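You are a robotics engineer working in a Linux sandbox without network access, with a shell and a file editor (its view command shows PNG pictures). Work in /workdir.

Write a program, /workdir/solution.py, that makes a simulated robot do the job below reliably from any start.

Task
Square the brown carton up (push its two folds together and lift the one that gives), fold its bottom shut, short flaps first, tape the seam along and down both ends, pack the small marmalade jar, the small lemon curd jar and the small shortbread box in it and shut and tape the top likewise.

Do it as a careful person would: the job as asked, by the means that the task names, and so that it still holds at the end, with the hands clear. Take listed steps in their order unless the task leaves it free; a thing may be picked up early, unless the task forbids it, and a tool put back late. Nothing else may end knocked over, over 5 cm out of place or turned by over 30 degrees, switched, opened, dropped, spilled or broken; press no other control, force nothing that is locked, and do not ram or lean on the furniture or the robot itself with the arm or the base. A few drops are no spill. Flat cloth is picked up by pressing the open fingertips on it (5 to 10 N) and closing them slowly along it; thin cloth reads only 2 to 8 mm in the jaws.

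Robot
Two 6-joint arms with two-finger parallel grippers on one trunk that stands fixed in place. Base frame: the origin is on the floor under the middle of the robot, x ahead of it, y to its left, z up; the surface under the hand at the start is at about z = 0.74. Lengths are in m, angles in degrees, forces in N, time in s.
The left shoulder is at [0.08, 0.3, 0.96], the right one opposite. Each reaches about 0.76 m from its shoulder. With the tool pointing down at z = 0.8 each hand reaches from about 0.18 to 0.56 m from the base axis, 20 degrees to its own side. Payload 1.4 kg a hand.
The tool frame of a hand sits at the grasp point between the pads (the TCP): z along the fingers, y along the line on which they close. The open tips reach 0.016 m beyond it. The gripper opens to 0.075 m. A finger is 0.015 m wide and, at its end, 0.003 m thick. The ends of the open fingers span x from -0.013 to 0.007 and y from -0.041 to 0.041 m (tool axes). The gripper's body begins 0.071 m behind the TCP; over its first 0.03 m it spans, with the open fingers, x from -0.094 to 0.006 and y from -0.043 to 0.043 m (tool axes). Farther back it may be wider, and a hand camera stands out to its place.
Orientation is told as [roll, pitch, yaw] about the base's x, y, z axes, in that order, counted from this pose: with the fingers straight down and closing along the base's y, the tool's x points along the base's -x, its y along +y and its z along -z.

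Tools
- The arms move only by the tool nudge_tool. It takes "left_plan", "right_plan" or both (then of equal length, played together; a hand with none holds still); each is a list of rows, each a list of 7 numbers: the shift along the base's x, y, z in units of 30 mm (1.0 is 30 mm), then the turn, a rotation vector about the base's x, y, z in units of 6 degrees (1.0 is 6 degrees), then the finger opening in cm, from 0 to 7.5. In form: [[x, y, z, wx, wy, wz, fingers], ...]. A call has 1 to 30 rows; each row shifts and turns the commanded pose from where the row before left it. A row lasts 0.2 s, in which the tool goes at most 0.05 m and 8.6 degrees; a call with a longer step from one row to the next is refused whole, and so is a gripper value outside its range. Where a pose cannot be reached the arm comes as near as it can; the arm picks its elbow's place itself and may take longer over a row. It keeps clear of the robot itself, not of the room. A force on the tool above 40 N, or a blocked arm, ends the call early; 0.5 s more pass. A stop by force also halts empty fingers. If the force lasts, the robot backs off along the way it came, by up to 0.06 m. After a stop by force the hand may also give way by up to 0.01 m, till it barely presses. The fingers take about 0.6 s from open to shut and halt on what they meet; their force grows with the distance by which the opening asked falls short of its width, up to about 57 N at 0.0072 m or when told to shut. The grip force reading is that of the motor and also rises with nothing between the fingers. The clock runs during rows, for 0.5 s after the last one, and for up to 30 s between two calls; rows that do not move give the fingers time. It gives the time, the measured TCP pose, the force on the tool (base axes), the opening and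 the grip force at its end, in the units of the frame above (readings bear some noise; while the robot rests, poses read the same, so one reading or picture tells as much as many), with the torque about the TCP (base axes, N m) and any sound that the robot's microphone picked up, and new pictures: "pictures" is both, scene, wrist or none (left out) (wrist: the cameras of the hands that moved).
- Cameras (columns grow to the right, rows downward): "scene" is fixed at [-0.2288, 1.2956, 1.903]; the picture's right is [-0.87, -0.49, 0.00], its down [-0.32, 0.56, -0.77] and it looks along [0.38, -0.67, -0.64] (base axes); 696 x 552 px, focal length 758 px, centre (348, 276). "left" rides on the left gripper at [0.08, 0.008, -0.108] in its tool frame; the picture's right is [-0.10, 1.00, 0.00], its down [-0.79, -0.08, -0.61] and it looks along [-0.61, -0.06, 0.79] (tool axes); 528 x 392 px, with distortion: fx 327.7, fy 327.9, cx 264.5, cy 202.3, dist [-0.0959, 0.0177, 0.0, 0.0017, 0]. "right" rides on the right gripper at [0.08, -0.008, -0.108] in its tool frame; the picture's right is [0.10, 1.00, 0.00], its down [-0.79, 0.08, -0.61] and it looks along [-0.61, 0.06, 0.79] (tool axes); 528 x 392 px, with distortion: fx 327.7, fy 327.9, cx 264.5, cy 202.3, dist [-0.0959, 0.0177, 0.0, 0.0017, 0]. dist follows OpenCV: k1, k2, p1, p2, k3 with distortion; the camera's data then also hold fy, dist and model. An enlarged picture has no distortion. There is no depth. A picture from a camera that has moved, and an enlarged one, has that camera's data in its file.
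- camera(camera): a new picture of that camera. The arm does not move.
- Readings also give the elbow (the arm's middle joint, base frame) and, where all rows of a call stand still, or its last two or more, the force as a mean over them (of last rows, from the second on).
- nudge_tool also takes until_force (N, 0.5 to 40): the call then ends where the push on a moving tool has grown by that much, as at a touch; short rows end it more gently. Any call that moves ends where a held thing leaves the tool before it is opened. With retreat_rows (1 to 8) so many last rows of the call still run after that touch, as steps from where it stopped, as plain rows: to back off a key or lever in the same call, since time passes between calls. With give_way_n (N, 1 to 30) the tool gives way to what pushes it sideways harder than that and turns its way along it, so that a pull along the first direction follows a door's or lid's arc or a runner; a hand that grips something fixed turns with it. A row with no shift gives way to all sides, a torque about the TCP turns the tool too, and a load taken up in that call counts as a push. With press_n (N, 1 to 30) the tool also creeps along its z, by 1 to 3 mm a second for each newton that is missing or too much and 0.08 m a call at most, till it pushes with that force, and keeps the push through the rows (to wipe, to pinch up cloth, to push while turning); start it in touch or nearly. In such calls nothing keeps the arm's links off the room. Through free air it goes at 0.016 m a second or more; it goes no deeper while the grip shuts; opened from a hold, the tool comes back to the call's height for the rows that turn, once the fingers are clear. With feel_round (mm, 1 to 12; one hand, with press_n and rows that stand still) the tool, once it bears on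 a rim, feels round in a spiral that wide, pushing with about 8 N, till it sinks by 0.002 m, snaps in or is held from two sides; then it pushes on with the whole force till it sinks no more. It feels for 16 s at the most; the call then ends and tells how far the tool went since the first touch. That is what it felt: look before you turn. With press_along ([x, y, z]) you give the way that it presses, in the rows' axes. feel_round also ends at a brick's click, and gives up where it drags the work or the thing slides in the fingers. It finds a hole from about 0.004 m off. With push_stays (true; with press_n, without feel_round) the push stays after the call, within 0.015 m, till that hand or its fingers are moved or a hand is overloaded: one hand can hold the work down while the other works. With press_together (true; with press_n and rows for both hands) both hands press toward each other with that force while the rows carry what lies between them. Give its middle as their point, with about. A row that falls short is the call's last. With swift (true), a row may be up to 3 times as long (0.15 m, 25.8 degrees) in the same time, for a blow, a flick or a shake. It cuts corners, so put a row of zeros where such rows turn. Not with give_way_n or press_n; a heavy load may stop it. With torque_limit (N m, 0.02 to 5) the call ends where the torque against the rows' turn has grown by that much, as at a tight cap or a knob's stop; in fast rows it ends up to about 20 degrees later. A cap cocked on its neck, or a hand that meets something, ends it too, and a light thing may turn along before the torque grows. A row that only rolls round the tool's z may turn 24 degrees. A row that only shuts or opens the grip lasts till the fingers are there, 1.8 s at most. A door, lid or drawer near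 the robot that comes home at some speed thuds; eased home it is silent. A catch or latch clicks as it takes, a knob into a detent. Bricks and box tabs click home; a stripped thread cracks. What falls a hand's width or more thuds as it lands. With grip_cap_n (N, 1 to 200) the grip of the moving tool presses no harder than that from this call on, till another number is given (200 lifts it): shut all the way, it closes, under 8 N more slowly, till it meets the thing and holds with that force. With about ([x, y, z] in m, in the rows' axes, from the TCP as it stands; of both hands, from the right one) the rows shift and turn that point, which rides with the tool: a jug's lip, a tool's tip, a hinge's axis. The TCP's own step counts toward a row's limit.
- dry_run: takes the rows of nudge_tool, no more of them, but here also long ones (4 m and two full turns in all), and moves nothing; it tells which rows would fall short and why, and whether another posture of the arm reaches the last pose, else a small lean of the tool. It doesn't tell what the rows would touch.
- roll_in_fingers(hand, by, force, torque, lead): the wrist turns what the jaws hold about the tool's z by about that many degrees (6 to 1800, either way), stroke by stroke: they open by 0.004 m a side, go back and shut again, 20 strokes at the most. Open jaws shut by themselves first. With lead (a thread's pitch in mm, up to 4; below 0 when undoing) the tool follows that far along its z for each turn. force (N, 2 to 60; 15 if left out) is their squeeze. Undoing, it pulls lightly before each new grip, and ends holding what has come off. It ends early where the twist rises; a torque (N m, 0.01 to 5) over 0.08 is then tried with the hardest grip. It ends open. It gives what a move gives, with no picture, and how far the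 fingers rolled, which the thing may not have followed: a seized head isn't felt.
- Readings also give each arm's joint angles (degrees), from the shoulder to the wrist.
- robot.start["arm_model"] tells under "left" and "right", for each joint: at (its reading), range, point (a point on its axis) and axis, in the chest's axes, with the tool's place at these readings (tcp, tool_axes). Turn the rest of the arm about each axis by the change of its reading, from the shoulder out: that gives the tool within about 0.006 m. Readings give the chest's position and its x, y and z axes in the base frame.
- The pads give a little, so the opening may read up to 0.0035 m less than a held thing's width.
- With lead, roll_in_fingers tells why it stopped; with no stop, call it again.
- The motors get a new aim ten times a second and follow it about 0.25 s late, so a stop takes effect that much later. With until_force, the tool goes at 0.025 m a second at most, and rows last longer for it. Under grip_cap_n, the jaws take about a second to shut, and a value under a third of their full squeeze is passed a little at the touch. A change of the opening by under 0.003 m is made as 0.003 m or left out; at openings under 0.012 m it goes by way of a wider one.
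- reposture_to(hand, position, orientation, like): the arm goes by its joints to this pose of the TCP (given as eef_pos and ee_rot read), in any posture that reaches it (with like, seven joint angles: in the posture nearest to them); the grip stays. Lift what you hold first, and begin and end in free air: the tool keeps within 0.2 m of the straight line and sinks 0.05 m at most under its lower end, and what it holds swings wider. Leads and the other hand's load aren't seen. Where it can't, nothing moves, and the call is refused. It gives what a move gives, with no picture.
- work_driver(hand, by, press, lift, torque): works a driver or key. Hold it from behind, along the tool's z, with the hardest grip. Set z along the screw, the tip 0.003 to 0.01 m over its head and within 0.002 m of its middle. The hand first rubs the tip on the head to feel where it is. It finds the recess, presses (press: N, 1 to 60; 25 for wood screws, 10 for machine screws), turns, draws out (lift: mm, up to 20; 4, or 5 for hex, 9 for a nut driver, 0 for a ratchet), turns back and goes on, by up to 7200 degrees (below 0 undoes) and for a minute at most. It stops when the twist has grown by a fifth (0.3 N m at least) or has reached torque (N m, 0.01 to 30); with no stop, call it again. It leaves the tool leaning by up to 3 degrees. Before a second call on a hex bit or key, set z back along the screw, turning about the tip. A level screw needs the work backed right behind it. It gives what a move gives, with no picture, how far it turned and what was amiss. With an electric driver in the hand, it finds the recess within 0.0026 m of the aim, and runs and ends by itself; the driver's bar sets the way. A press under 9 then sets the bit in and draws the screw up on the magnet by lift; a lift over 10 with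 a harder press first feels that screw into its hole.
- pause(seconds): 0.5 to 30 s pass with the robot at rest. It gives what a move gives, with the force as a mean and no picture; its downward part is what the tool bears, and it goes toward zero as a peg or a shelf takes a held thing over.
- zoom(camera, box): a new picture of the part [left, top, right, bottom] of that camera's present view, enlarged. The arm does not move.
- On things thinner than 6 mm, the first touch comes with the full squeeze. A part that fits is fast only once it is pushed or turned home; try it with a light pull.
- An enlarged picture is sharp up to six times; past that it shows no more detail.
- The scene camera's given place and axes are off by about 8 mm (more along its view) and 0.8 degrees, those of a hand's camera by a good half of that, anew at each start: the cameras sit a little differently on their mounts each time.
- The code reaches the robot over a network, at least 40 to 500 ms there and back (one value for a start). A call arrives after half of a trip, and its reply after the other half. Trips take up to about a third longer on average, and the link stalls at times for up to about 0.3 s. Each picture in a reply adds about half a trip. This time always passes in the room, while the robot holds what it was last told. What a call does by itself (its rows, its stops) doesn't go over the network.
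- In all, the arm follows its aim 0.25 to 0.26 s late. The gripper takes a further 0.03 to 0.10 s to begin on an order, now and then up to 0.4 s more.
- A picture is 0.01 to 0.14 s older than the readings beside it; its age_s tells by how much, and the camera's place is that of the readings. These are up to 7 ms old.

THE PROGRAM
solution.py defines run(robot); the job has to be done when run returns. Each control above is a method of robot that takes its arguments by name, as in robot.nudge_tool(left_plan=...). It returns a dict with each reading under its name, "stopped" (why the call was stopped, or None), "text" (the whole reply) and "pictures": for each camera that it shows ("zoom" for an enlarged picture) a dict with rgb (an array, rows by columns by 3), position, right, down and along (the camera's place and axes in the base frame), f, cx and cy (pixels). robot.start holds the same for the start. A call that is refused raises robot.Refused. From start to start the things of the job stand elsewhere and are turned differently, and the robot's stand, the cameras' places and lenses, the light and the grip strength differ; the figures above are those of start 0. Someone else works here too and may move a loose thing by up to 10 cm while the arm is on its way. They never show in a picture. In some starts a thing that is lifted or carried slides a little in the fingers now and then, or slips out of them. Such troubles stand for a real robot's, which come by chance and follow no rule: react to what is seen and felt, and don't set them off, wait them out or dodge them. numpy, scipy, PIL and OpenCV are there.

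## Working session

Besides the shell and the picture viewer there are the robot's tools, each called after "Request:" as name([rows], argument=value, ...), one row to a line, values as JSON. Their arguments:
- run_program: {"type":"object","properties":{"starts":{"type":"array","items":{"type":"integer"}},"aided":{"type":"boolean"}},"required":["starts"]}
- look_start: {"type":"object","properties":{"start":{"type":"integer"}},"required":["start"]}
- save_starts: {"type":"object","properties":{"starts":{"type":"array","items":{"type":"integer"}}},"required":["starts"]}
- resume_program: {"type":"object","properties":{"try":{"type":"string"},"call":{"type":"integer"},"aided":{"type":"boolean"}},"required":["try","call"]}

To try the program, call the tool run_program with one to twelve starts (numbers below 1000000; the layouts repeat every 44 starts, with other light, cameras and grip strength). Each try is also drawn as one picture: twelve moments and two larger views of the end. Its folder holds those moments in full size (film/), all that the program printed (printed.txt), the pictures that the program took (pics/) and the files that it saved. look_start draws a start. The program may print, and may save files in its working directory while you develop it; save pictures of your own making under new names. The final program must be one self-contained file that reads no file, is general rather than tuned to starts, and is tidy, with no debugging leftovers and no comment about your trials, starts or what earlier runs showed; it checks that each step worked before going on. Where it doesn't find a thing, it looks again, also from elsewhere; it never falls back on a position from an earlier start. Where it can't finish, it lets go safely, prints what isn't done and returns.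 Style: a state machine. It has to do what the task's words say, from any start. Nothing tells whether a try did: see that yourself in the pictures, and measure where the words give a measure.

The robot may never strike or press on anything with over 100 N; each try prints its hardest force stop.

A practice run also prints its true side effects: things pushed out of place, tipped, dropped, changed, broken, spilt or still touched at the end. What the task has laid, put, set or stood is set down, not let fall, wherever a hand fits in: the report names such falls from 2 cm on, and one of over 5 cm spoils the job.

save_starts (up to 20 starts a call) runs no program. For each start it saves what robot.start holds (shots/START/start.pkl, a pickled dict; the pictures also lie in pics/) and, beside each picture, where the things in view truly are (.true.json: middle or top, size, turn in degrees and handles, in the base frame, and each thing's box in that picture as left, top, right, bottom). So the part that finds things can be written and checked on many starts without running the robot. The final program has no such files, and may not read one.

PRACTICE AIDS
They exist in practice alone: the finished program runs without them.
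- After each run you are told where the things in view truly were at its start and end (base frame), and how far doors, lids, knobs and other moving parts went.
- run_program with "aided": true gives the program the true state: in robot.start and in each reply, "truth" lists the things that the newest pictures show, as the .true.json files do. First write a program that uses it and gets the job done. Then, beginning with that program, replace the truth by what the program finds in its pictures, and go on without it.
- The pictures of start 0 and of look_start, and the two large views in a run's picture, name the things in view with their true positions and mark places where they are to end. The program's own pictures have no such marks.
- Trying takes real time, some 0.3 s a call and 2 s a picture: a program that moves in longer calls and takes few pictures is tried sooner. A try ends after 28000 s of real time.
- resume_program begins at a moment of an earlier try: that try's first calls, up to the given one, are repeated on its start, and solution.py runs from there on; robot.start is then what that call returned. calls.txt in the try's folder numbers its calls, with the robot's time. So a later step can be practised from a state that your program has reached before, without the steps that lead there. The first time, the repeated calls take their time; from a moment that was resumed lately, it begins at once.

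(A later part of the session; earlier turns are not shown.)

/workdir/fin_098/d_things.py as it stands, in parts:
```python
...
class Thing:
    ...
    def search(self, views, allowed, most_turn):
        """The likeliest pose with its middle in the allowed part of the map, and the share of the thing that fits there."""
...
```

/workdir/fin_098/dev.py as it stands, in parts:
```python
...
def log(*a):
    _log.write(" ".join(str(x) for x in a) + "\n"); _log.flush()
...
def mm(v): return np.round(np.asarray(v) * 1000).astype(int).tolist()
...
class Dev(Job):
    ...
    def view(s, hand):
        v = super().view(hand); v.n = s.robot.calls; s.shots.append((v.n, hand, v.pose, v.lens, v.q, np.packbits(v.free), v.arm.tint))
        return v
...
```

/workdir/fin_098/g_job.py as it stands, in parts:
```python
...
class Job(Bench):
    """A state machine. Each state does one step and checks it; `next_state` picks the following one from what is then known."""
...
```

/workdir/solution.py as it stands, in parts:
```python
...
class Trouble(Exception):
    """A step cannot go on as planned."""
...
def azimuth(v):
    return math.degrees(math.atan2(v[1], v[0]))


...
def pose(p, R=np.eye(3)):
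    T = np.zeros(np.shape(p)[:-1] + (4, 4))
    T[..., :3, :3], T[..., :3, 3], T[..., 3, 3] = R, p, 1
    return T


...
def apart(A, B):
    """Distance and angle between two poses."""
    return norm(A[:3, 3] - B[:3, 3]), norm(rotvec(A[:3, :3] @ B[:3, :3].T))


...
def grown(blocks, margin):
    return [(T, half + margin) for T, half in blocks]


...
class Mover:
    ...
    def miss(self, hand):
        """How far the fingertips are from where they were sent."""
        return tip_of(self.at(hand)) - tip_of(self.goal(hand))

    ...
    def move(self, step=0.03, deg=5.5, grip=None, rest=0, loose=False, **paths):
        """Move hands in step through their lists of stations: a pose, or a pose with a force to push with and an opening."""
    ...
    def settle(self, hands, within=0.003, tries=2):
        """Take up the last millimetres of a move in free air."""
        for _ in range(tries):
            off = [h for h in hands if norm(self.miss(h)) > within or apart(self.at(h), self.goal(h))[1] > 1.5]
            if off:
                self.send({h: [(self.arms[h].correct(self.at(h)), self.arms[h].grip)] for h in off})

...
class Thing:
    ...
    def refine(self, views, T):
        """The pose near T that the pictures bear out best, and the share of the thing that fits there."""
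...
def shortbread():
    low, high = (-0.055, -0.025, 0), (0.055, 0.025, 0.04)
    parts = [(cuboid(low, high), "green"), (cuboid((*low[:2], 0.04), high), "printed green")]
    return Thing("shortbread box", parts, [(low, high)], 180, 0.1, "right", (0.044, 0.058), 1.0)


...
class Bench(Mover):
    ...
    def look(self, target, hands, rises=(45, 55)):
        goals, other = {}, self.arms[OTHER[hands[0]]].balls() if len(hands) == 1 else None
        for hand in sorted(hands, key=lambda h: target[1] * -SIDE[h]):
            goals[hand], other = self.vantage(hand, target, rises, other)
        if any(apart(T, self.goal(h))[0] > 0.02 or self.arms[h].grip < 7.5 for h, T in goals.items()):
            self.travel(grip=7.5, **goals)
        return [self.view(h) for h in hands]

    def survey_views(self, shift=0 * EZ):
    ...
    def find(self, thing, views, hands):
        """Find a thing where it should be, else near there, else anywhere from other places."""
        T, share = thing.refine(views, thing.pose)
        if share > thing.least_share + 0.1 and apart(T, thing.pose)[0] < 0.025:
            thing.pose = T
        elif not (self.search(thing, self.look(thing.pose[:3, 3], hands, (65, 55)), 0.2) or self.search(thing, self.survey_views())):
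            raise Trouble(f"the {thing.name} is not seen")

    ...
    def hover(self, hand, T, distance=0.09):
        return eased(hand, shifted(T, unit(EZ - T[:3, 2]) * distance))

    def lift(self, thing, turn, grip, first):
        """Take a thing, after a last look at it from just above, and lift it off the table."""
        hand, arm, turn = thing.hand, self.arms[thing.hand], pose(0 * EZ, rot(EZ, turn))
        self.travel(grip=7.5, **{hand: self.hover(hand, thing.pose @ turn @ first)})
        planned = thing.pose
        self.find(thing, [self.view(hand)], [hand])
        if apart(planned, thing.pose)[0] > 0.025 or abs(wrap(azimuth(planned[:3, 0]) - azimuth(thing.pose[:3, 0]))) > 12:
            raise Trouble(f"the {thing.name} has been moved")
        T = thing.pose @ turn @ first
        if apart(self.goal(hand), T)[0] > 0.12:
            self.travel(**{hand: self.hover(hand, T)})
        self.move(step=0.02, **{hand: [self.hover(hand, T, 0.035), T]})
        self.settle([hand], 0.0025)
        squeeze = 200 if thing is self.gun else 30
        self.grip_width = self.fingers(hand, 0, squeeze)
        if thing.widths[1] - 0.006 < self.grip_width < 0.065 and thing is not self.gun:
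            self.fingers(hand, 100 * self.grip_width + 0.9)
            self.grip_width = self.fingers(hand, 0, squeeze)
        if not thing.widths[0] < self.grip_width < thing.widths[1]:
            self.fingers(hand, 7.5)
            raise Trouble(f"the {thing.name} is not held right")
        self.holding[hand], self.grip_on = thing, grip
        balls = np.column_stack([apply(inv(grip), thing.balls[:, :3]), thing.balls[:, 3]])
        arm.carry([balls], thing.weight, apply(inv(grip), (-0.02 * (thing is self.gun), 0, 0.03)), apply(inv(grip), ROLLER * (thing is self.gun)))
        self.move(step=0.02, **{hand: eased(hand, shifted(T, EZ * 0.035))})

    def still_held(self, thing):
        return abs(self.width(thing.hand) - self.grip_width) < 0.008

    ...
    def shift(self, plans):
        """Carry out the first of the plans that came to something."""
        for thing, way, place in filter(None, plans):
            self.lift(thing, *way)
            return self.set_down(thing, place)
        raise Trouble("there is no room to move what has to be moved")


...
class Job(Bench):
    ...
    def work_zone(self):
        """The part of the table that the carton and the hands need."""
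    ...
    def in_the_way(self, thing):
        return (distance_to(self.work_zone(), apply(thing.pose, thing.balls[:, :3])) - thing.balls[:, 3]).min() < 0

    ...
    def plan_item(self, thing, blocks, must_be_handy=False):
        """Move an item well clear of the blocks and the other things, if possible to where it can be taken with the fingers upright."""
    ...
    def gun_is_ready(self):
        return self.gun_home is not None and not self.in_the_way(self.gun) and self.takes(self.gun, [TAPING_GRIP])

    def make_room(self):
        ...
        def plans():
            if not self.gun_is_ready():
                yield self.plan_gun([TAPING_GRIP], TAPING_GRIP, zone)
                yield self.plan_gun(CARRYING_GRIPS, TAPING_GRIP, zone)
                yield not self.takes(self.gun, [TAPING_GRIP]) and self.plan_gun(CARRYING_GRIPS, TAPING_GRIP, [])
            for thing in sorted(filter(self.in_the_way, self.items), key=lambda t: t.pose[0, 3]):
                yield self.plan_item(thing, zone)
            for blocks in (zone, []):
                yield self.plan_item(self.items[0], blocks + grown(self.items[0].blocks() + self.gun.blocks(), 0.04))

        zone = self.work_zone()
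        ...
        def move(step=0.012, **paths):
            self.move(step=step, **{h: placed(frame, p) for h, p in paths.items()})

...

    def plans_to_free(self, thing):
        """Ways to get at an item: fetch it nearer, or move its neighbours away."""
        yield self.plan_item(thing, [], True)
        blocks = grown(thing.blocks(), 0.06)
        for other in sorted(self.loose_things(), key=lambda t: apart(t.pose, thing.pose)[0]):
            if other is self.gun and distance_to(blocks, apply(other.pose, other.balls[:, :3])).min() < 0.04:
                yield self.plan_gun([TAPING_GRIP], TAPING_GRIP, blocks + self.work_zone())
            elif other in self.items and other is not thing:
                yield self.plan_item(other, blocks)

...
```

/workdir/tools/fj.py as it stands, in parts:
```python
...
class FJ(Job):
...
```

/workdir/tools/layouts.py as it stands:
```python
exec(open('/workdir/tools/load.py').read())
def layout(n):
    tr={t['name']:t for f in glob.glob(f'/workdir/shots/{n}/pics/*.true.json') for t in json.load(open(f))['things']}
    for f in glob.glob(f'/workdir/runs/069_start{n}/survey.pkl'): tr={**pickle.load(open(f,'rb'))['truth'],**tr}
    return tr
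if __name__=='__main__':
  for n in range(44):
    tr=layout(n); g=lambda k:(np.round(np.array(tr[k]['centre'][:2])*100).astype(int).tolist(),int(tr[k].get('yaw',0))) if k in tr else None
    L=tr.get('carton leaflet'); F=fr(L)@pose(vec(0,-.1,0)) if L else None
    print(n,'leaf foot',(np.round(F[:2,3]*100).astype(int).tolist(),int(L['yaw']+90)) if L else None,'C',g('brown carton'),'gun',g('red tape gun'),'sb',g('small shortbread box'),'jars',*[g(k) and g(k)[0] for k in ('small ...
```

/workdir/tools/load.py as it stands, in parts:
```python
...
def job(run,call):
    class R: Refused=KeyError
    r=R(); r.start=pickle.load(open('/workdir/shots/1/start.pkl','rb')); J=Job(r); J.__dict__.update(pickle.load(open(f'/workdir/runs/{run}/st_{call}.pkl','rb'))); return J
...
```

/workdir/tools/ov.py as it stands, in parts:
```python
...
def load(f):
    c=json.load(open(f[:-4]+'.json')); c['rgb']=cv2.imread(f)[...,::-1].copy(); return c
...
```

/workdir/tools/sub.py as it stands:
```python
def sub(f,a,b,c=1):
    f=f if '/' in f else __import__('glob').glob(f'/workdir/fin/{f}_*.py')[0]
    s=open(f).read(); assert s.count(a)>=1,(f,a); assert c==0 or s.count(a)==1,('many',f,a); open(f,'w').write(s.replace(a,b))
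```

View /workdir/view/m.png

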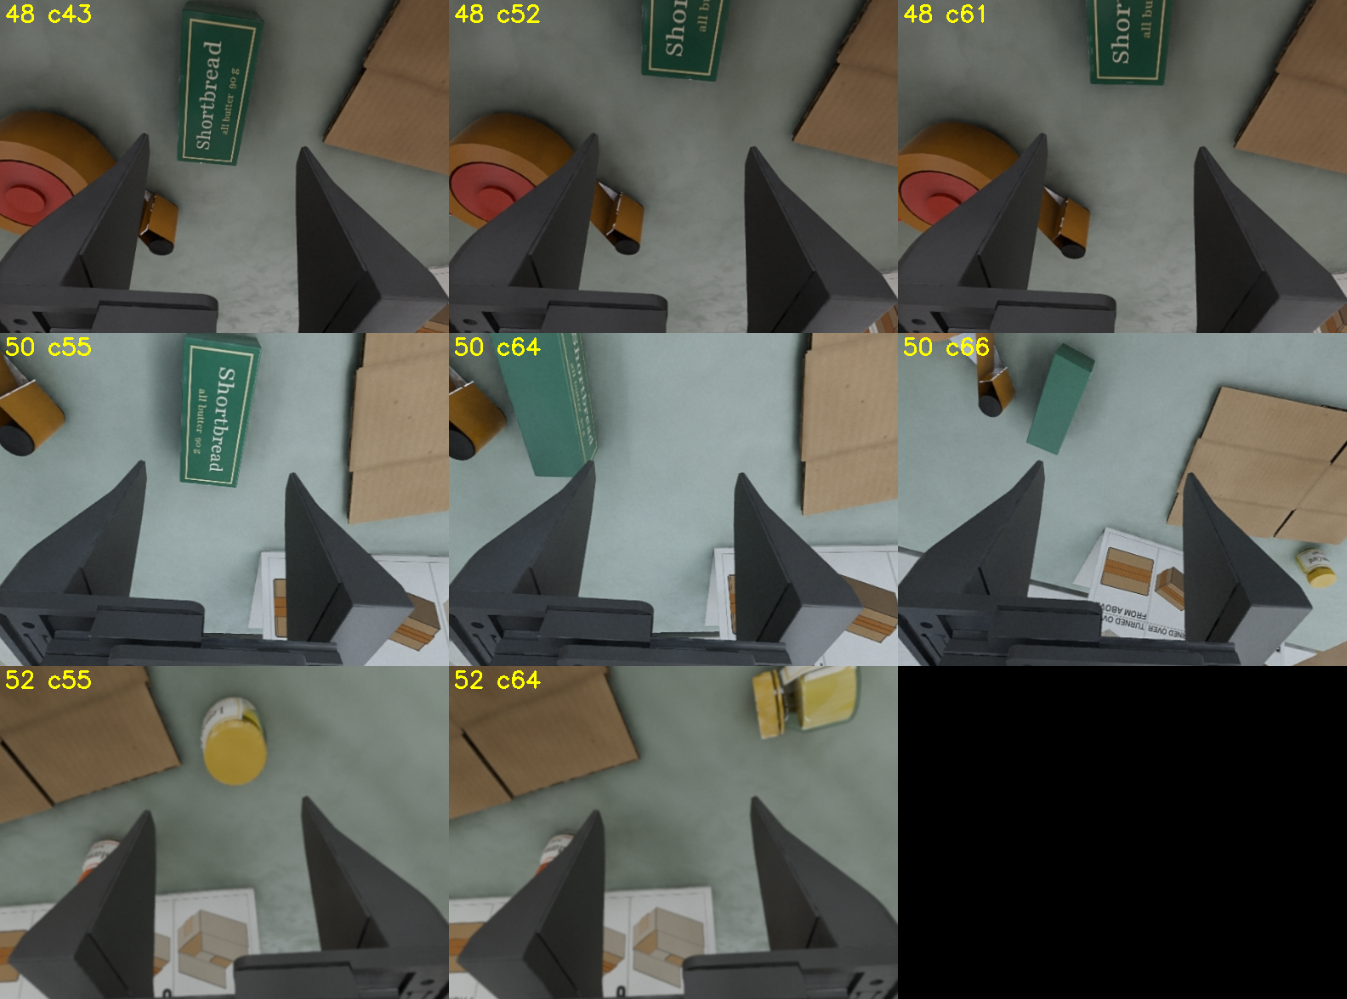

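```bash
cd /workdir; python3 - <<'E'
import re,glob
Z={'gun':[],'item':[]};S={}
for f in glob.glob('/workdir/runs/0[89]*/log.txt'):
    L=open(f).read().split('\n')
    for i,l in enumerate(L[:-1]):
        m=re.search(r'FIND c\d+ (.*?) \[.*share ([\d.]+)',l)
        if m and re.search(r' lift:\d+',L[i+1]) and 'travel' not in L[i+1]:
            z=re.search(r'[LR]\[(-?\d+), (-?\d+), (-?\d+)\].*?f\[(-?\d+), (-?\d+), (-?\d+)\]',L[i+1])
            Z['gun' if 'gun' in m[1] else 'item'].append((int(z[3]),int(z[6]))); S.setdefault(m[1],[]).append(float(m[2]))
for k,v in Z.items(): v.sort(); print(k,len(v),v[:3],v[-14:])
for k,v in S.items(): print(k,len(v),sorted(v)[:14])
E
grep -n "def miss" -A3 fin/b_motion.py; grep -n "def find_slipped" -A22 fin/g_job.py; grep -n "def let_go" -A32 fin/g_job.py; sed -n '/def pack(/,/def return_gun/p' fin/g_job.py; grep -n "UNTIL" fin/dev.py
```

```text
gun 82 [(-4, 4), (-3, 3), (-3, 4)] [(2, 3), (2, 4), (2, 4), (2, 4), (2, 4), (2, 4), (2, 4), (3, 3), (3, 3), (3, 3), (3, 3), (3, 4), (4, 3), (4, 3)]
item 88 [(-3, 3), (-3, 4), (-3, 4)] [(3, 3), (3, 3), (3, 4), (3, 4), (3, 4), (3, 5), (6, 2), (6, 3), (6, 5), (10, 4), (10, 7), (15, 11), (19, 13), (20, 24)]
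tape gun 82 [0.61, 0.72, 0.73, 0.74, 0.74, 0.75, 0.75, 0.76, 0.76, 0.76, 0.76, 0.76, 0.76, 0.77]
shortbread box 34 [0.3, 0.38, 0.56, 0.59, 0.67, 0.69, 0.69, 0.71, 0.72, 0.73, 0.73, 0.75, 0.75, 0.76]
marmalade jar 26 [0.57, 0.6, 0.62, 0.64, 0.69, 0.7, 0.7, 0.71, 0.72, 0.73, 0.74, 0.78, 0.78, 0.81]
lemon curd jar 28 [0.3, 0.42, 0.48, 0.52, 0.53, 0.59, 0.6, 0.61, 0.62, 0.63, 0.65, 0.67, 0.71, 0.73]
196:    def miss(self, hand):
197-        """How far the fingertips are from where they were sent."""
198-        return tip_of(self.at(hand)) - tip_of(self.goal(hand))
199-
669:    def find_slipped(self):
670-        """Find what has slipped from the fingers. What left them over the open carton and is nowhere on the table lies in the carton."""
671-        thing = self.slipped[0]
672-        try:
673-            self.find(thing, self.look(thing.pose[:3, 3], [thing.hand], (50,)), [thing.hand])
674-        except Trouble:
675-            if thing is self.gun or self.box is None or norm(thing.pose[:2, 3] - self.box.place[:2]) > 0.12:
676-                raise
677-            self.packed.append(thing)
678-        self.slipped.remove(thing)
679-
680-    def let_go(self, hands=HANDS):
681-        """Set down what the hands carry, open them and take them clear."""
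682-        self.unsure = self.box is not None
683-        for hand in hands[::-1]:
684-            for action in (self.put_by, self.put_by, self.withdraw, self.rise, self.withdraw):
685-                try:
686-                    action(hand)
687-                except (Trouble, self.robot.Refused):
688-                    continue
689-                if action == self.withdraw:
690-                    break
691-
680:    def let_go(self, hands=HANDS):
681-        """Set down what the hands carry, open them and take them clear."""
682-        self.unsure = self.box is not None
683-        for hand in hands[::-1]:
684-            for action in (self.put_by, self.put_by, self.withdraw, self.rise, self.withdraw):
685-                try:
686-                    action(hand)
687-                except (Trouble, self.robot.Refused):
688-                    continue
689-                if action == self.withdraw:
690-                    break
691-
692-    def put_by(self, hand):
693-        thing = self.holding[hand]
694-        if isinstance(thing, Thing):
695-            if self.still_held(thing):
696-                self.rise(hand)
697-                return self.set_down(thing, thing.pose)
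698-            thing.pose = on_table(*(self.at(hand) @ inv(self.grip_on))[:2, 3], azimuth(thing.pose[:3, 0]))
699-            self.slipped.append(thing)
700-            self.arms[hand].carry()
701-        if thing == "flap":
702-            self.unpinch(hand, 3)
703-            self.move(loose=True, **{hand: eased(hand, shifted(self.goal(hand), -0.06 * self.goal(hand)[:3, 2]))})
704-        elif thing:
705-            self.unpinch(hand)
706-
707-    def rise(self, hand):
708-        self.move(loose=True, **{hand: eased(hand, shifted(self.goal(hand), EZ * 0.07))})
709-
710-    def withdraw(self, hand):
711-        self.travel(**{hand: REST[hand]})
712-
    def pack(self):
        """Put the next item in, first fetching it nearer if it cannot be taken with the fingers upright."""
        box, thing = self.box, next(t for t in self.items if t not in self.packed)
        hand, grip = thing.hand, self.packing_grip(thing)
        ways = self.takes(thing, [grip])
        if not ways:
            return self.shift(self.plans_to_free(thing))
        self.lift(thing, *ways[0])
        self.see_box()
        places = placed(on_table(*box.place), packing_way(thing, len(self.packed) - 1))
        path = [eased(hand, T @ grip) for T in places]
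        self.travel(settle=0.003, **{hand: path[0]})
        self.check_held(thing)
        self.move(step=0.015, **{hand: path[1:-1]})
        self.check_held(thing)
        self.move(step=0.008, loose=True, **{hand: path[-1]})
        if self.miss(hand)[2] > 0.015:
            self.move(step=0.015, **{hand: path[-2::-1]})
            raise Trouble(f"the {thing.name} does not reach the carton's bottom")
        self.release(thing, 6.1)
        self.packed.append(thing)
        above = eased(hand, shifted(path[0], box.frame()[:3, 1] * 0.04 * (hand == "left")))
        self.move(step=0.025, loose=True, **{hand: [shifted(path[-1], places[-1][:3, 2] * 0.04), path[1], path[0], (above, 0 * EZ, 7.5)]})
        self.see_box()

    # Ending

    def return_gun(self):
10:LIMIT, MAX_TROUBLE, UNTIL, RESUME, VERBOSE = 4500, 9, None, None, False
82:        if UNTIL and UNTIL(s, name): raise Stop
```

```bash
cd /workdir; python3 - <<'E'
exec(open('/workdir/tools/sub.py').read())
sub('f','''        if share > thing.least_share + 0.1 and apart(T, thing.pose)[0] < 0.025:
            thing.pose = T
        elif not (self.search(thing, self.look(thing.pose[:3, 3], hands, (65, 55)), 0.2) or self.search(thing, self.survey_views())):
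            raise''','''        if share > max(0.4, thing.least_share + 0.1) and apart(T, thing.pose)[0] < 0.025:
            thing.pose = T
        else:
            self.find_anew(thing, hands)

    def find_anew(self, thing, hands):
        if not (self.search(thing, self.look(thing.pose[:3, 3], hands, (65, 55)), 0.2) or self.search(thing, self.survey_views())):
            raise''')
sub('f','''"""Take a thing, after a last look at it from just above, and lift it off the table."""''','''"""Take a thing, after a look at it from just above and another between the fingers, and lift it off the table."""''')
sub('f','''        self.settle([hand], 0.0025)
        squeeze''','''        if self.miss(hand)[2] > 0.009 or not self.lies_ready(thing):
            self.move(step=0.02, loose=True, **{hand: [self.hover(hand, T, 0.035), self.hover(hand, T)]})
            self.find_anew(thing, [hand])
            raise Trouble(f"the {thing.name} is not between the fingers")
        self.settle([hand], 0.0025)
        squeeze''')
sub('f','''    def still_held(self, thing):''','''    def lies_ready(self, thing):
        """Whether the thing, seen from the hand that is round it, is still where it was."""
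        T, share = thing.refine([self.view(thing.hand)], thing.pose)
        log("  READY", thing.name, mm(T[:2, 3] - thing.pose[:2, 3]), round(apart(T, thing.pose)[1]), round(share, 2))
        return share > thing.least_share and apart(T, thing.pose)[0] < 0.018

    def still_held(self, thing):''')
sub('d','"right", (0.044, 0.058), 1.0)','"right", (0.036, 0.058), 1.0)')
sub('g','''        """Ways to get at an item: fetch it nearer, or move its neighbours away."""
        yield self.plan_item(thing, [], True)
        blocks = grown(thing.blocks(), 0.06)
''','''        """Ways to get at an item by moving its neighbours away."""
        blocks = grown(thing.blocks(), 0.06)
''')
sub('g','''            return self.shift(self.plans_to_free(thing))''','''            return self.shift(itertools.chain([self.plan_item(thing, [], True)], self.plans_to_free(thing)))''')
sub('g','''self.items[0].blocks() + self.gun.blocks(), 0.04))
''','''self.items[0].blocks() + self.gun.blocks(), 0.04)) if not self.gun_is_ready() else None
            for thing in filter(self.in_the_way, self.items):
                yield from self.plans_to_free(thing, zone)
''')
sub('g','''            for blocks in (zone, []):
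                yield self.plan_item(self.items[0], blocks + grown(self.items[0].blocks() + self.gun.blocks(), 0.04)) if not self.gun_is_ready() else None
''','''            for blocks in () if self.gun_is_ready() else (zone, []):
                yield self.plan_item(self.items[0], blocks + grown(self.items[0].blocks() + self.gun.blocks(), 0.04))
''')
sub('g','def plans_to_free(self, thing):','def plans_to_free(self, thing, zone=()):')
sub('g','''            elif other in self.items and other is not thing:
                yield self.plan_item(other, blocks)''','''            elif other in self.items and other is not thing and apart(other.pose, thing.pose)[0] < 0.2:
                yield self.plan_item(other, [*blocks, *zone])''')
E
sed -n 78,90p fin/dev.py; python3 - <<'E'
exec(open('/workdir/tools/load.py').read())
J=job('098_start50',80); t=time.time()
print([J.in_the_way(t) for t in J.items], bool(J.gun_is_ready()), mm(J.items[0].pose[:2,3]), mm(J.gun.pose[:2,3]))
for p in J.plans_to_free(J.items[0],J.work_zone()): print(p and (p[0].name, mm(p[2][:2,3]), azimuth(p[2][:3,0])))
E
./mk.sh 'UNTIL=lambda s,name: name in ("drag_flat","square_up","push_leaflet") or s.last["clock"]>190
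LIMIT=330' >/dev/null; tail -3 solution.py
```

```text
        state = {k: v for k, v in s.__dict__.items() if k not in ("robot", "last", "shots", "joint_log")}
        save(f"st_{s.robot.calls}", state); save("shots", s.shots); save("joints", s.joint_log)
        log(f"== c{s.robot.calls} t{s.last['clock']:.0f} real{time.time() - _t0:.0f}", name)
        s.cur = name
        if UNTIL and UNTIL(s, name): raise Stop
        return st
    def let_go(s, *a):
        if sys.exc_info()[0]:
            log("!! TROUBLE", s.cur, sys.exc_info()[1], [f"{f.name}:{f.lineno}" for f in traceback.extract_tb(sys.exc_info()[2])][1:5])
            s.before += 1
            if s.before >= MAX_TROUBLE: raise Stop
        super().let_go(*a)
def run(robot):
[np.True_, np.False_, np.False_] True [ 438 -242] [ 360 -420]
('tape gun', array([ 360, -420]), 180.0)
Box.creased = True
UNTIL=lambda s,name: name in ("drag_flat","square_up","push_leaflet") or s.last["clock"]>190
LIMIT=330
```

Request:
run_program(starts=[48,50,52,53], aided=true)

```text
start 48: the program ran to its end; ended at 85 s after 54 calls; force stops 0; side effects: none; picture: runs/099_start48/film.png
truly, at the start (base frame, m): brown carton middle [0.432, 0.148, 0.742], turned -120.0 degrees; small marmalade jar middle [0.59, 0.251, 0.771], turned 116.0 degrees; brown carton inside top [0.397, 0.168, 0.813], turned -120.0 degrees; small lemon curd jar middle [0.446, 0.413, 0.771], turned 69.0 degrees; small shortbread box middle [0.34, -0.199, 0.76], turned 159.0 degrees; brown carton left bottom flap middle [0.379, 0.213, 0.748], turned to 0.0 degrees (shut 90.0, open 0.0); brown carton right bottom flap middle [0.28, 0.039, 0.744], turned to -0.0 degrees (shut 90.0, open 0.0); brown carton right wall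 middle [0.347, 0.0, 0.744], turned to 2.0 degrees (shut 90.0, open 0.0); brown carton back bottom flap middle [0.291, 0.067, 0.751], turned to 0.0 degrees (shut 90.0, open 0.0); brown carton back wall middle [0.362, 0.027, 0.751], turned to 178.0 degrees (shut 90.0, open 0.0); brown carton front bottom flap middle [0.361, 0.189, 0.742], turned to 0.0 degrees (shut 90.0, open 0.0); brown carton right top flap middle [0.414, -0.038, 0.744], turned to -0.0 degrees (shut 90.0, open 0.0); brown carton back top flap middle [0.432, -0.014, 0.751], turned to 0.0 degrees (shut 90.0, open 0.0); brown carton left wall middle [0.447, 0.174, 0.748], turned to 2.0 degrees (shut 90.0, open 0.0); brown carton left top flap middle [0.514, 0.136, 0.748], turned to 0.0 degrees (shut 90.0, open 0.0); brown carton front top flap middle [0.502, 0.108, 0.742], turned to 0.0 degrees (shut 90.0, open 0.0)
truly, at the end (base frame, m): small marmalade jar middle [0.59, 0.251, 0.771], turned 116.0 degrees; brown carton inside top [0.397, 0.168, 0.813], turned -120.0 degrees; small lemon curd jar middle [0.446, 0.413, 0.771], turned 69.0 degrees; small shortbread box middle [0.256, -0.481, 0.76], turned 92.0 degrees; red tape gun middle [0.375, -0.407, 0.769], turned 72.0 degrees; brown carton left bottom flap middle [0.379, 0.213, 0.748], turned to 0.0 degrees (shut 90.0, open 0.0); brown carton front bottom flap middle [0.361, 0.189, 0.742], turned to 0.0 degrees (shut 90.0, open 0.0); brown carton left wall middle [0.447, 0.174, 0.748], turned to 2.0 degrees (shut 90.0, open 0.0); brown carton back bottom flap middle [0.291, 0.067, 0.751], turned to 0.0 degrees (shut 90.0, open 0.0); brown carton left top flap middle [0.514, 0.136, 0.748], turned to 0.0 degrees (shut 90.0, open 0.0); brown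 carton right bottom flap middle [0.28, 0.039, 0.744], turned to -0.0 degrees (shut 90.0, open 0.0); brown carton front top flap middle [0.502, 0.108, 0.742], turned to 0.0 degrees (shut 90.0, open 0.0); brown carton back wall middle [0.362, 0.027, 0.751], turned to 178.0 degrees (shut 90.0, open 0.0)
truly, parts that move: brown carton left bottom flap turns from 90 (shut) to 0 (open) degrees: 0 at the start, 0 to 0 on the way, 0 at the end; brown carton right bottom flap turns from 90 (shut) to 0 (open) degrees: -0 at the start, -0 to -0 on the way, -0 at the end; brown carton right wall turns from 90 (shut) to 0 (open) degrees: 2 at the start, 2 to 2 on the way, 2 at the end; brown carton back bottom flap turns from 90 (shut) to 0 (open) degrees: 0 at the start, 0 to 0 on the way, 0 at the end; brown carton back wall turns from 90 (shut) to 0 (open) degrees: 178 at the start, 178 to 178 on the way, 178 at the end; brown carton front bottom flap turns from 90 (shut) to 0 (open) degrees: 0 at the start, 0 to 0 on the way, 0 at the end; brown carton right top flap turns from 90 (shut) to 0 (open) degrees: -0 at the start, -0 to -0 on the way, -0 at the end; brown carton back top flap turns from 90 (shut) to 0 (open) degrees: 0 at the start, 0 to 0 on the way, 0 at the end
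stopped in drag_flat

start 50: the program ran to its end; ended at 128 s after 76 calls; force stops 0; side effects: none; picture: runs/099_start50/film.png
truly, at the start (base frame, m): brown carton middle [0.4, 0.184, 0.742], turned -76.0 degrees; small marmalade jar middle [0.262, 0.316, 0.771], turned -128.0 degrees; brown carton inside top [0.362, 0.174, 0.813], turned -76.0 degrees; small lemon curd jar middle [0.536, 0.283, 0.771], turned -78.0 degrees; small shortbread box middle [0.45, -0.167, 0.76], turned -5.0 degrees; brown carton back bottom flap middle [0.355, 0.028, 0.751], turned to 0.0 degrees (shut 90.0, open 0.0); brown carton left bottom flap middle [0.318, 0.194, 0.748], turned to 0.0 degrees (shut 90.0, open 0.0); brown carton left wall middle [0.393, 0.213, 0.748], turned to 2.0 degrees (shut 90.0, open 0.0); brown carton front bottom flap middle [0.321, 0.164, 0.742], turned to 0.0 degrees (shut 90.0, open 0.0); brown carton back wall middle [0.434, 0.048, 0.751], turned to 178.0 degrees (shut 90.0, open 0.0); brown carton left top flap middle [0.468, 0.232, 0.748], turned to 0.0 degrees (shut 90.0, open 0.0); brown carton front top flap middle [0.479, 0.204, 0.742], turned to 0.0 degrees (shut 90.0, open 0.0); brown carton back top flap middle [0.513, 0.068, 0.751], turned to 0.0 degrees (shut 90.0, open 0.0); red tape gun middle [0.368, -0.348, 0.769], turned -14.0 degrees
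truly, at the end (base frame, m): brown carton middle [0.4, 0.184, 0.742], turned -76.0 degrees; small marmalade jar middle [0.267, 0.359, 0.771], turned -157.0 degrees; brown carton inside top [0.362, 0.174, 0.813], turned -76.0 degrees; small lemon curd jar middle [0.5, 0.405, 0.771], turned -77.0 degrees; small shortbread box middle [0.502, -0.43, 0.76], turned 61.0 degrees; red tape gun middle [0.362, -0.43, 0.769], turned 71.0 degrees; brown carton left top flap middle [0.468, 0.232, 0.748], turned to 0.0 degrees (shut 90.0, open 0.0); brown carton front top flap middle [0.479, 0.204, 0.742], turned to 0.0 degrees (shut 90.0, open 0.0); brown carton left wall middle [0.393, 0.213, 0.748], turned to 2.0 degrees (shut 90.0, open 0.0); brown carton left bottom flap middle [0.318, 0.194, 0.748], turned to 0.0 degrees (shut 90.0, open 0.0); brown carton front bottom flap middle [0.321, 0.164, 0.742], turned to 0.0 degrees (shut 90.0, open 0.0); brown carton back top flap middle [0.513, 0.068, 0.751], turned to 0.0 degrees (shut 90.0, open 0.0); carton leaflet middle [0.723, 0.103, 0.873], turned -90.0 degrees; brown carton back wall middle [0.434, 0.048, 0.751], turned to 178.0 degrees (shut 90.0, open 0.0); brown carton back bottom flap middle [0.355, 0.028, 0.751], turned to 0.0 degrees (shut 90.0, open 0.0); brown carton right bottom flap middle [0.366, 0.0, 0.744], turned to -0.0 degrees (shut 90.0, open 0.0)
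truly, parts that move: brown carton back bottom flap turns from 90 (shut) to 0 (open) degrees: 0 at the start, 0 to 0 on the way, 0 at the end; brown carton left bottom flap turns from 90 (shut) to 0 (open) degrees: 0 at the start, 0 to 0 on the way, 0 at the end; brown carton left wall turns from 90 (shut) to 0 (open) degrees: 2 at the start, 2 to 2 on the way, 2 at the end; brown carton front bottom flap turns from 90 (shut) to 0 (open) degrees: 0 at the start, 0 to 0 on the way, 0 at the end; brown carton back wall turns from 90 (shut) to 0 (open) degrees: 178 at the start, 178 to 178 on the way, 178 at the end; brown carton left top flap turns from 90 (shut) to 0 (open) degrees: 0 at the start, 0 to 0 on the way, 0 at the end; brown carton front top flap turns from 90 (shut) to 0 (open) degrees: 0 at the start, 0 to 0 on the way, 0 at the end; brown carton back top flap turns from 90 (shut) to 0 (open) degrees: 0 at the start, 0 to 0 on the way, 0 at the end
stopped in drag_flat

start 52: the program ran to its end; ended at 115 s after 79 calls; force stops 0; side effects: none; picture: runs/099_start52/film.png
truly, at the start (base frame, m): brown carton middle [0.379, 0.066, 0.742], turned -78.0 degrees; small marmalade jar middle [0.578, 0.084, 0.771], turned -59.0 degrees; brown carton inside top [0.341, 0.058, 0.813], turned -78.0 degrees; small lemon curd jar middle [0.444, 0.236, 0.771], turned -20.0 degrees; small shortbread box middle [0.443, -0.227, 0.76], turned -9.0 degrees; brown carton back bottom flap middle [0.329, -0.087, 0.751], turned to 0.0 degrees (shut 90.0, open 0.0); brown carton right bottom flap middle [0.339, -0.116, 0.744], turned to -0.0 degrees (shut 90.0, open 0.0); brown carton front bottom flap middle [0.3, 0.049, 0.742], turned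 to 0.0 degrees (shut 90.0, open 0.0); brown carton back wall middle [0.408, -0.07, 0.751], turned to 178.0 degrees (shut 90.0, open 0.0); brown carton left bottom flap middle [0.297, 0.08, 0.748], turned to 0.0 degrees (shut 90.0, open 0.0); brown carton left wall middle [0.373, 0.096, 0.748], turned to 2.0 degrees (shut 90.0, open 0.0); brown carton right wall middle [0.415, -0.1, 0.744], turned to 2.0 degrees (shut 90.0, open 0.0); brown carton left top flap middle [0.449, 0.112, 0.748], turned to 0.0 degrees (shut 90.0, open 0.0); brown carton back top flap middle [0.488, -0.053, 0.751], turned to 0.0 degrees (shut 90.0, open 0.0); brown carton front top flap middle [0.459, 0.083, 0.742], turned to 0.0 degrees (shut 90.0, open 0.0); brown carton right top flap middle [0.491, -0.084, 0.744], turned to -0.0 degrees (shut 90.0, open 0.0)
truly, at the end (base frame, m): small marmalade jar middle [0.343, 0.364, 0.771], turned -29.0 degrees; brown carton inside top [0.341, 0.058, 0.813], turned -78.0 degrees; small lemon curd jar middle [0.433, 0.369, 0.771], turned -20.0 degrees; small shortbread box middle [0.515, -0.435, 0.76], turned 29.0 degrees; red tape gun middle [0.367, -0.41, 0.769], turned 62.0 degrees; brown carton left wall middle [0.373, 0.096, 0.748], turned to 2.0 degrees (shut 90.0, open 0.0); brown carton left top flap middle [0.449, 0.112, 0.748], turned to 0.0 degrees (shut 90.0, open 0.0); brown carton left bottom flap middle [0.297, 0.08, 0.748], turned to 0.0 degrees (shut 90.0, open 0.0); brown carton front top flap middle [0.459, 0.083, 0.742], turned to 0.0 degrees (shut 90.0, open 0.0); brown carton front bottom flap middle [0.3, 0.049, 0.742], turned to 0.0 degrees (shut 90.0, open 0.0); brown carton right wall middle [0.415, -0.1, 0.744], turned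 to 2.0 degrees (shut 90.0, open 0.0); brown carton right top flap middle [0.491, -0.084, 0.744], turned to -0.0 degrees (shut 90.0, open 0.0); brown carton back wall middle [0.408, -0.07, 0.751], turned to 178.0 degrees (shut 90.0, open 0.0); brown carton back top flap middle [0.488, -0.053, 0.751], turned to 0.0 degrees (shut 90.0, open 0.0); brown carton back bottom flap middle [0.329, -0.087, 0.751], turned to 0.0 degrees (shut 90.0, open 0.0)
truly, parts that move: brown carton back bottom flap turns from 90 (shut) to 0 (open) degrees: 0 at the start, 0 to 0 on the way, 0 at the end; brown carton right bottom flap turns from 90 (shut) to 0 (open) degrees: -0 at the start, -0 to -0 on the way, -0 at the end; brown carton front bottom flap turns from 90 (shut) to 0 (open) degrees: 0 at the start, 0 to 0 on the way, 0 at the end; brown carton back wall turns from 90 (shut) to 0 (open) degrees: 178 at the start, 178 to 178 on the way, 178 at the end; brown carton left bottom flap turns from 90 (shut) to 0 (open) degrees: 0 at the start, 0 to 0 on the way, 0 at the end; brown carton left wall turns from 90 (shut) to 0 (open) degrees: 2 at the start, 2 to 2 on the way, 2 at the end; brown carton right wall turns from 90 (shut) to 0 (open) degrees: 2 at the start, 2 to 2 on the way, 2 at the end; brown carton left top flap turns from 90 (shut) to 0 (open) degrees: 0 at the start, 0 to 0 on the way, 0 at the end
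stopped in drag_flat

start 53: the program ran to its end; ended at 95 s after 66 calls; force stops 0; side effects: none; picture: runs/099_start53/film.png
truly, at the start (base frame, m): brown carton middle [0.443, 0.049, 0.742], turned -73.0 degrees; small marmalade jar middle [0.467, 0.238, 0.771], turned -171.0 degrees; brown carton inside top [0.405, 0.038, 0.813], turned -73.0 degrees; small lemon curd jar middle [0.672, 0.221, 0.771], turned 75.0 degrees; small shortbread box middle [0.444, -0.255, 0.76], turned -123.0 degrees; brown carton back bottom flap middle [0.406, -0.108, 0.751], turned to 0.0 degrees (shut 90.0, open 0.0); brown carton left bottom flap middle [0.361, 0.056, 0.748], turned to 0.0 degrees (shut 90.0, open 0.0); brown carton left wall middle [0.435, 0.078, 0.748], turned to 2.0 degrees (shut 90.0, open 0.0); brown carton front bottom flap middle [0.365, 0.026, 0.742], turned to 0.0 degrees (shut 90.0, open 0.0); brown carton back wall middle [0.484, -0.085, 0.751], turned to 178.0 degrees (shut 90.0, open 0.0); brown carton left top flap middle [0.509, 0.1, 0.748], turned to 0.0 degrees (shut 90.0, open 0.0); brown carton front top flap middle [0.521, 0.073, 0.742], turned to 0.0 degrees (shut 90.0, open 0.0); brown carton back top flap middle [0.561, -0.061, 0.751], turned to 0.0 degrees (shut 90.0, open 0.0); red tape gun middle [0.496, -0.435, 0.769], turned 9.0 degrees
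truly, at the end (base frame, m): brown carton middle [0.443, 0.049, 0.742], turned -73.0 degrees; small marmalade jar middle [0.462, 0.364, 0.771], turned -171.0 degrees; small lemon curd jar middle [0.672, 0.221, 0.771], turned 75.0 degrees; small shortbread box middle [0.487, -0.507, 0.76], turned -120.0 degrees; red tape gun middle [0.391, -0.432, 0.769], turned 61.0 degrees; brown carton left top flap middle [0.509, 0.1, 0.748], turned to 0.0 degrees (shut 90.0, open 0.0); brown carton left wall middle [0.435, 0.078, 0.748], turned to 2.0 degrees (shut 90.0, open 0.0); brown carton front top flap middle [0.521, 0.073, 0.742], turned to 0.0 degrees (shut 90.0, open 0.0); brown carton left bottom flap middle [0.361, 0.056, 0.748], turned to 0.0 degrees (shut 90.0, open 0.0); brown carton front bottom flap middle [0.365, 0.026, 0.742], turned to 0.0 degrees (shut 90.0, open 0.0); brown carton right wall middle [0.492, -0.114, 0.744], turned to 2.0 degrees (shut 90.0, open 0.0); brown carton back bottom flap middle [0.406, -0.108, 0.751], turned to 0.0 degrees (shut 90.0, open 0.0); brown carton back wall middle [0.484, -0.085, 0.751], turned to 178.0 degrees (shut 90.0, open 0.0); brown carton right top flap middle [0.566, -0.091, 0.744], turned to -0.0 degrees (shut 90.0, open 0.0); brown carton back top flap middle [0.561, -0.061, 0.751], turned to 0.0 degrees (shut 90.0, open 0.0)
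truly, parts that move: brown carton back bottom flap turns from 90 (shut) to 0 (open) degrees: 0 at the start, 0 to 0 on the way, 0 at the end; brown carton left bottom flap turns from 90 (shut) to 0 (open) degrees: 0 at the start, 0 to 0 on the way, 0 at the end; brown carton left wall turns from 90 (shut) to 0 (open) degrees: 2 at the start, 2 to 2 on the way, 2 at the end; brown carton front bottom flap turns from 90 (shut) to 0 (open) degrees: 0 at the start, 0 to 0 on the way, 0 at the end; brown carton back wall turns from 90 (shut) to 0 (open) degrees: 178 at the start, 178 to 178 on the way, 178 at the end; brown carton left top flap turns from 90 (shut) to 0 (open) degrees: 0 at the start, 0 to 0 on the way, 0 at the end; brown carton front top flap turns from 90 (shut) to 0 (open) degrees: 0 at the start, 0 to 0 on the way, 0 at the end; brown carton back top flap turns from 90 (shut) to 0 (open) degrees: 0 at the start, 0 to 0 on the way, 0 at the end
stopped in drag_flat
```

```bash
cd /workdir; for d in runs/099_*; do echo $d; grep "READY\|TROUBLE\|FIND\|== end\|Error\|Traceback" $d/log.txt | cut -c1-120; grep "==" $d/log.txt | tail -2; done
```

```text
runs/099_start48
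  FIND c33 tape gun [414, -363] -> [408, -369] 9 share 0.89 | true [425, -360, 769] 10.0 0
  READY tape gun [-7, -2] 0 0.68
  FIND c44 shortbread box [330, -200] -> [340, -200] -23 share 0.72 | true [340, -199, 760] 159.0 0
  READY shortbread box [-13, 1] 5 0.66
== end 141
== c54 t85 real141 drag_flat
== end 141
runs/099_start50
  FIND c33 tape gun [368, -345] -> [368, -347] -13 share 0.87 | true [368, -348, 769] -14.0 0
  READY tape gun [-4, 0] 0 0.71
  FIND c44 marmalade jar [257, 319] -> [257, 319] 0 share 0.86 | true [262, 316, 771] -128.0 0
  READY marmalade jar [1, -1] 0 0.82
  FIND c56 shortbread box [449, -165] -> [448, -167] -5 share 0.82 | true [450, -167, 760] -5.0 0
  READY shortbread box [1, 2] 0 0.8
  FIND c67 lemon curd jar [530, 287] -> [524, 288] 0 share 0.62 | true [536, 283, 771] -78.0 0
  READY lemon curd jar [-4, 1] 0 0.58
== end 190
== c76 t128 real190 drag_flat
== end 190
runs/099_start52
  FIND c33 tape gun [438, -367] -> [434, -370] 6 share 0.87 | true [444, -361, 769] 6.0 0
  READY tape gun [7, -3] 1 0.65
  FIND c45 shortbread box [438, -232] -> [429, -232] -9 share 0.77 | true [443, -227, 760] -9.0 0
  READY shortbread box [6, 0] 0 0.71
  FIND c57 lemon curd jar [442, 231] -> [447, 233] 0 share 0.8 | true [444, 236, 771] -20.0 0
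  READY lemon curd jar [-1, -3] 0 0.78
  FIND c69 marmalade jar [574, 81] -> [579, 84] 0 share 0.63 | true [578, 84, 771] -59.0 0
  READY marmalade jar [-3, -4] 0 0.5
== end 189
== c79 t115 real189 drag_flat
== end 189
runs/099_start53
  FIND c33 tape gun [490, -436] -> [481, -441] 10 share 0.86 | true [496, -435, 769] 9.0 0
  READY tape gun [-5, -1] 0 0.67
  FIND c44 shortbread box [438, -254] -> [438, -254] 56 share 0.67 | true [444, -255, 760] -123.0 0
  READY shortbread box [0, -4] 1 0.67
  FIND c56 marmalade jar [464, 240] -> [460, 243] 0 share 0.79 | true [467, 238, 771] -171.0 0
  READY marmalade jar [-3, -2] 0 0.67
== end 161
== c66 t95 real161 drag_flat
== end 161
```

```bash
cd /workdir; python3 - <<'E'
exec(open('/workdir/tools/sub.py').read())
sub('f','''        log("  READY", thing.name, mm(T[:2, 3] - thing.pose[:2, 3]), round(apart(T, thing.pose)[1]), round(share, 2))
''','')
sub('f','apart(T, thing.pose)[0] < 0.018','apart(T, thing.pose)[0] < (0.022 if thing.period > 90 else 0.012)')
E
cat fin/[a-g]_*.py > solution.py; cp solution.py clean_100.py; cp -r fin fin_100
python3 -m pyflakes solution.py 2>&1 | head; grep -n "log(\|mm(\|open(\|pickle\|TODO\|truth" solution.py; sed -n 1,24p solution.py; tail -8 solution.py; grep -n "#" solution.py | grep -v "# -----" | cut -c1-170; cat tools/fj.py | head -40
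```

```text
python3.13: No module named pyflakes
644:        light = np.log(cv2.GaussianBlur(np.float32(self.rgb), None, 0.8) + 4)
651:                light = np.log(cv2.GaussianBlur(np.float32(self.rgb), None, 1.0) + 10)
942:            light = np.log(view.sample(cv2.blur(view.rgb, (3, 3)), points) + 4)
"""Square up a flat carton, shut and tape its bottom, pack two jars and a box of shortbread, shut and tape its top."""

import collections
import itertools
import math
import re

import cv2
import numpy as np
from numpy.linalg import inv, norm
from scipy.ndimage import map_coordinates
from scipy.sparse import coo_matrix
from scipy.sparse.csgraph import connected_components, dijkstra
from scipy.spatial.transform import Rotation

# ---------------------------------------------------------------- geometry

EX, EY, EZ = np.eye(3)
LEVEL = np.array([1.0, 1.0, 0.0])
TABLE = 0.74


class Trouble(Exception):
    """A step cannot go on as planned."""
        self.move(loose=True, **{hand: eased(hand, shifted(self.goal(hand), EZ * 0.07))})

    def withdraw(self, hand):
        self.travel(**{hand: REST[hand]})


def run(robot):
    Job(robot).run()
155:# Balls (x, y, z, radius) in the tool frame that cover one shut finger, and the rest of the gripper.
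492:                # A stop makes the measured pose the commanded one, for the hand that stood still too.
504:                # A row that falls short is the call's last, and the commanded pose stays where that row got to.
586:# Where the left hand's camera stands, what it looks at and how it is rolled; the right hand's are mirrored.
592:# The joints' zero errors: their mean and their spread. The shoulder's and the elbow's go with the wrist's, the tool's point being about right.
598:# The lowest and the highest hues of each colour, how softly it ends, and how much a pixel of another colour speaks against it.
1110:    # Looking
1222:    # Taking and setting down
1398:    # Where the work is done. All of it moves nearer where the leaflet stands close.
1434:    # Getting ready
1556:    # Squaring up
1627:    # Folding the flaps
1810:    # Taping
1929:    # Packing
1968:    # Ending
"""offline check of the whole job on an ideal robot with stubbed perception: python3 tools/fj.py START.. [-v]"""
exec(open('/workdir/tools/layouts.py').read().split("if __name__")[0])
import traceback
VERB='-v' in sys.argv
class Fake:
    class Refused(Exception): pass
    def __init__(s,n):
        s.n=n; s.start=pickle.load(open(f'/workdir/shots/{n}/start.pkl','rb')); s.T={h:read_pose(s.start,h) for h in HANDS}; s.W={h:.075 for h in HANDS}; s.t=0.; s.calls=0; s.pics=0
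    def reply(s,**k):
        r=dict(clock=round(s.t,1),stopped=None,text='',pictures={},**k); s.calls+=1
        for h in HANDS:
            r[h+'_eef_pos']=s.T[h][:3,3]; r[h+'_ee_rot']=Rotation.from_matrix(s.T[h][:3,:3]@DOWN.T).as_euler('xyz',degrees=True); r[h+'_ft_force']=np.zeros(3); r[h+'_gripper_width']=s.W[h]
        return r
    def nudge_tool(s,left_plan=None,right_plan=None,**k):
        P={h:p for h,p in (('left',left_plan),('right',right_plan)) if p}
        for i in range(len(next(iter(P.values())))):
            for h,p in P.items():
                r=np.array(p[i]); s.T[h]=pose(s.T[h][:3,3]+r[:3]*.03,from_rotvec(r[3:6]*6)@s.T[h][:3,:3]); s.W[h]=r[6]/100
                assert norm(r[:3])*.03<=.05 and norm(r[3:6])*6<=8.6 and 0<=r[6]<=7.5,r
            s.t+=.2
        s.t+=.8
        return s.reply()
JOINT_LAG*=0; JOINT_PLAY*=0
Thing.refine=lambda s,v,T:(T,1.)
Box.match=lambda s,v:(1,1)
Box.bare_length=lambda s,v:0
Box.touch_up=lambda s,v:None
def agreement(*a): return (2,1)
class FJ(Job):
    def at(s,h): return s.arms[h].goal
    def view(s,h): s.robot.t+=.4; s.robot.pics+=1
    def survey(s):
        s.survey_views(); tr=layout(s.robot.n)
        if 'red tape gun' not in tr: tr['red tape gun']=dict(centre=[.45,tr['small shortbread box']['centre'][1]-.18],yaw=5)
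        tp=true_poses(tr,s.robot.n)
        s.flat.pose,s.gun.pose=tp['carton'],tp['gun']
        for t,k in zip(s.items,('short','lemon','marm')): t.pose=tp[k]
        far=max(tp['carton'][0,3]+.2,*[t.pose[0,3]+.08 for t in s.items if abs(t.pose[1,3])<.3],.56)
        s.leaflet.pose=fr(tr['carton leaflet'])@pose(vec(0,-.1,0),rot(EZ,90)) if 'carton leaflet' in tr else on_table(far,.03)
        near=s.leaflet.pose[0,3]-.46; r=tp['gun'][1,3]-.22; s.edges=np.array([[near,r],[near+.69,r+1.28]])
```

```bash
cd /workdir; python3 - <<'E'
s=open('tools/fj.py').read()
s=s.replace("class FJ(Job):\n","class FJ(Job):\n    nready=0\n    def lies_ready(s,t):\n        s.nready+=1; return Job.lies_ready(s,t) and s.nready not in (1,3,9)\n    def search(s,*a): return True\n",1)
open('tools/fj2.py','w').write(s)
E
timeout 100 python3 tools/fj2.py 25 2>&1 | tail -8 | cut -c1-200
```

```text
make_room: the tape gun is not between the fingers
     at ['make_room:1522', 'shift:1316', 'lift:86', 'lift:1525']
make_room: the shortbread box is not between the fingers
     at ['make_room:1522', 'shift:1316', 'lift:86', 'lift:1525']
pack: the shortbread box is not between the fingers
     at ['pack:1950', 'lift:86', 'lift:1525', 'lift:1262']
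Done.
25 spot 0.67 t 937 calls 389 pics 120 cpu 18 
```

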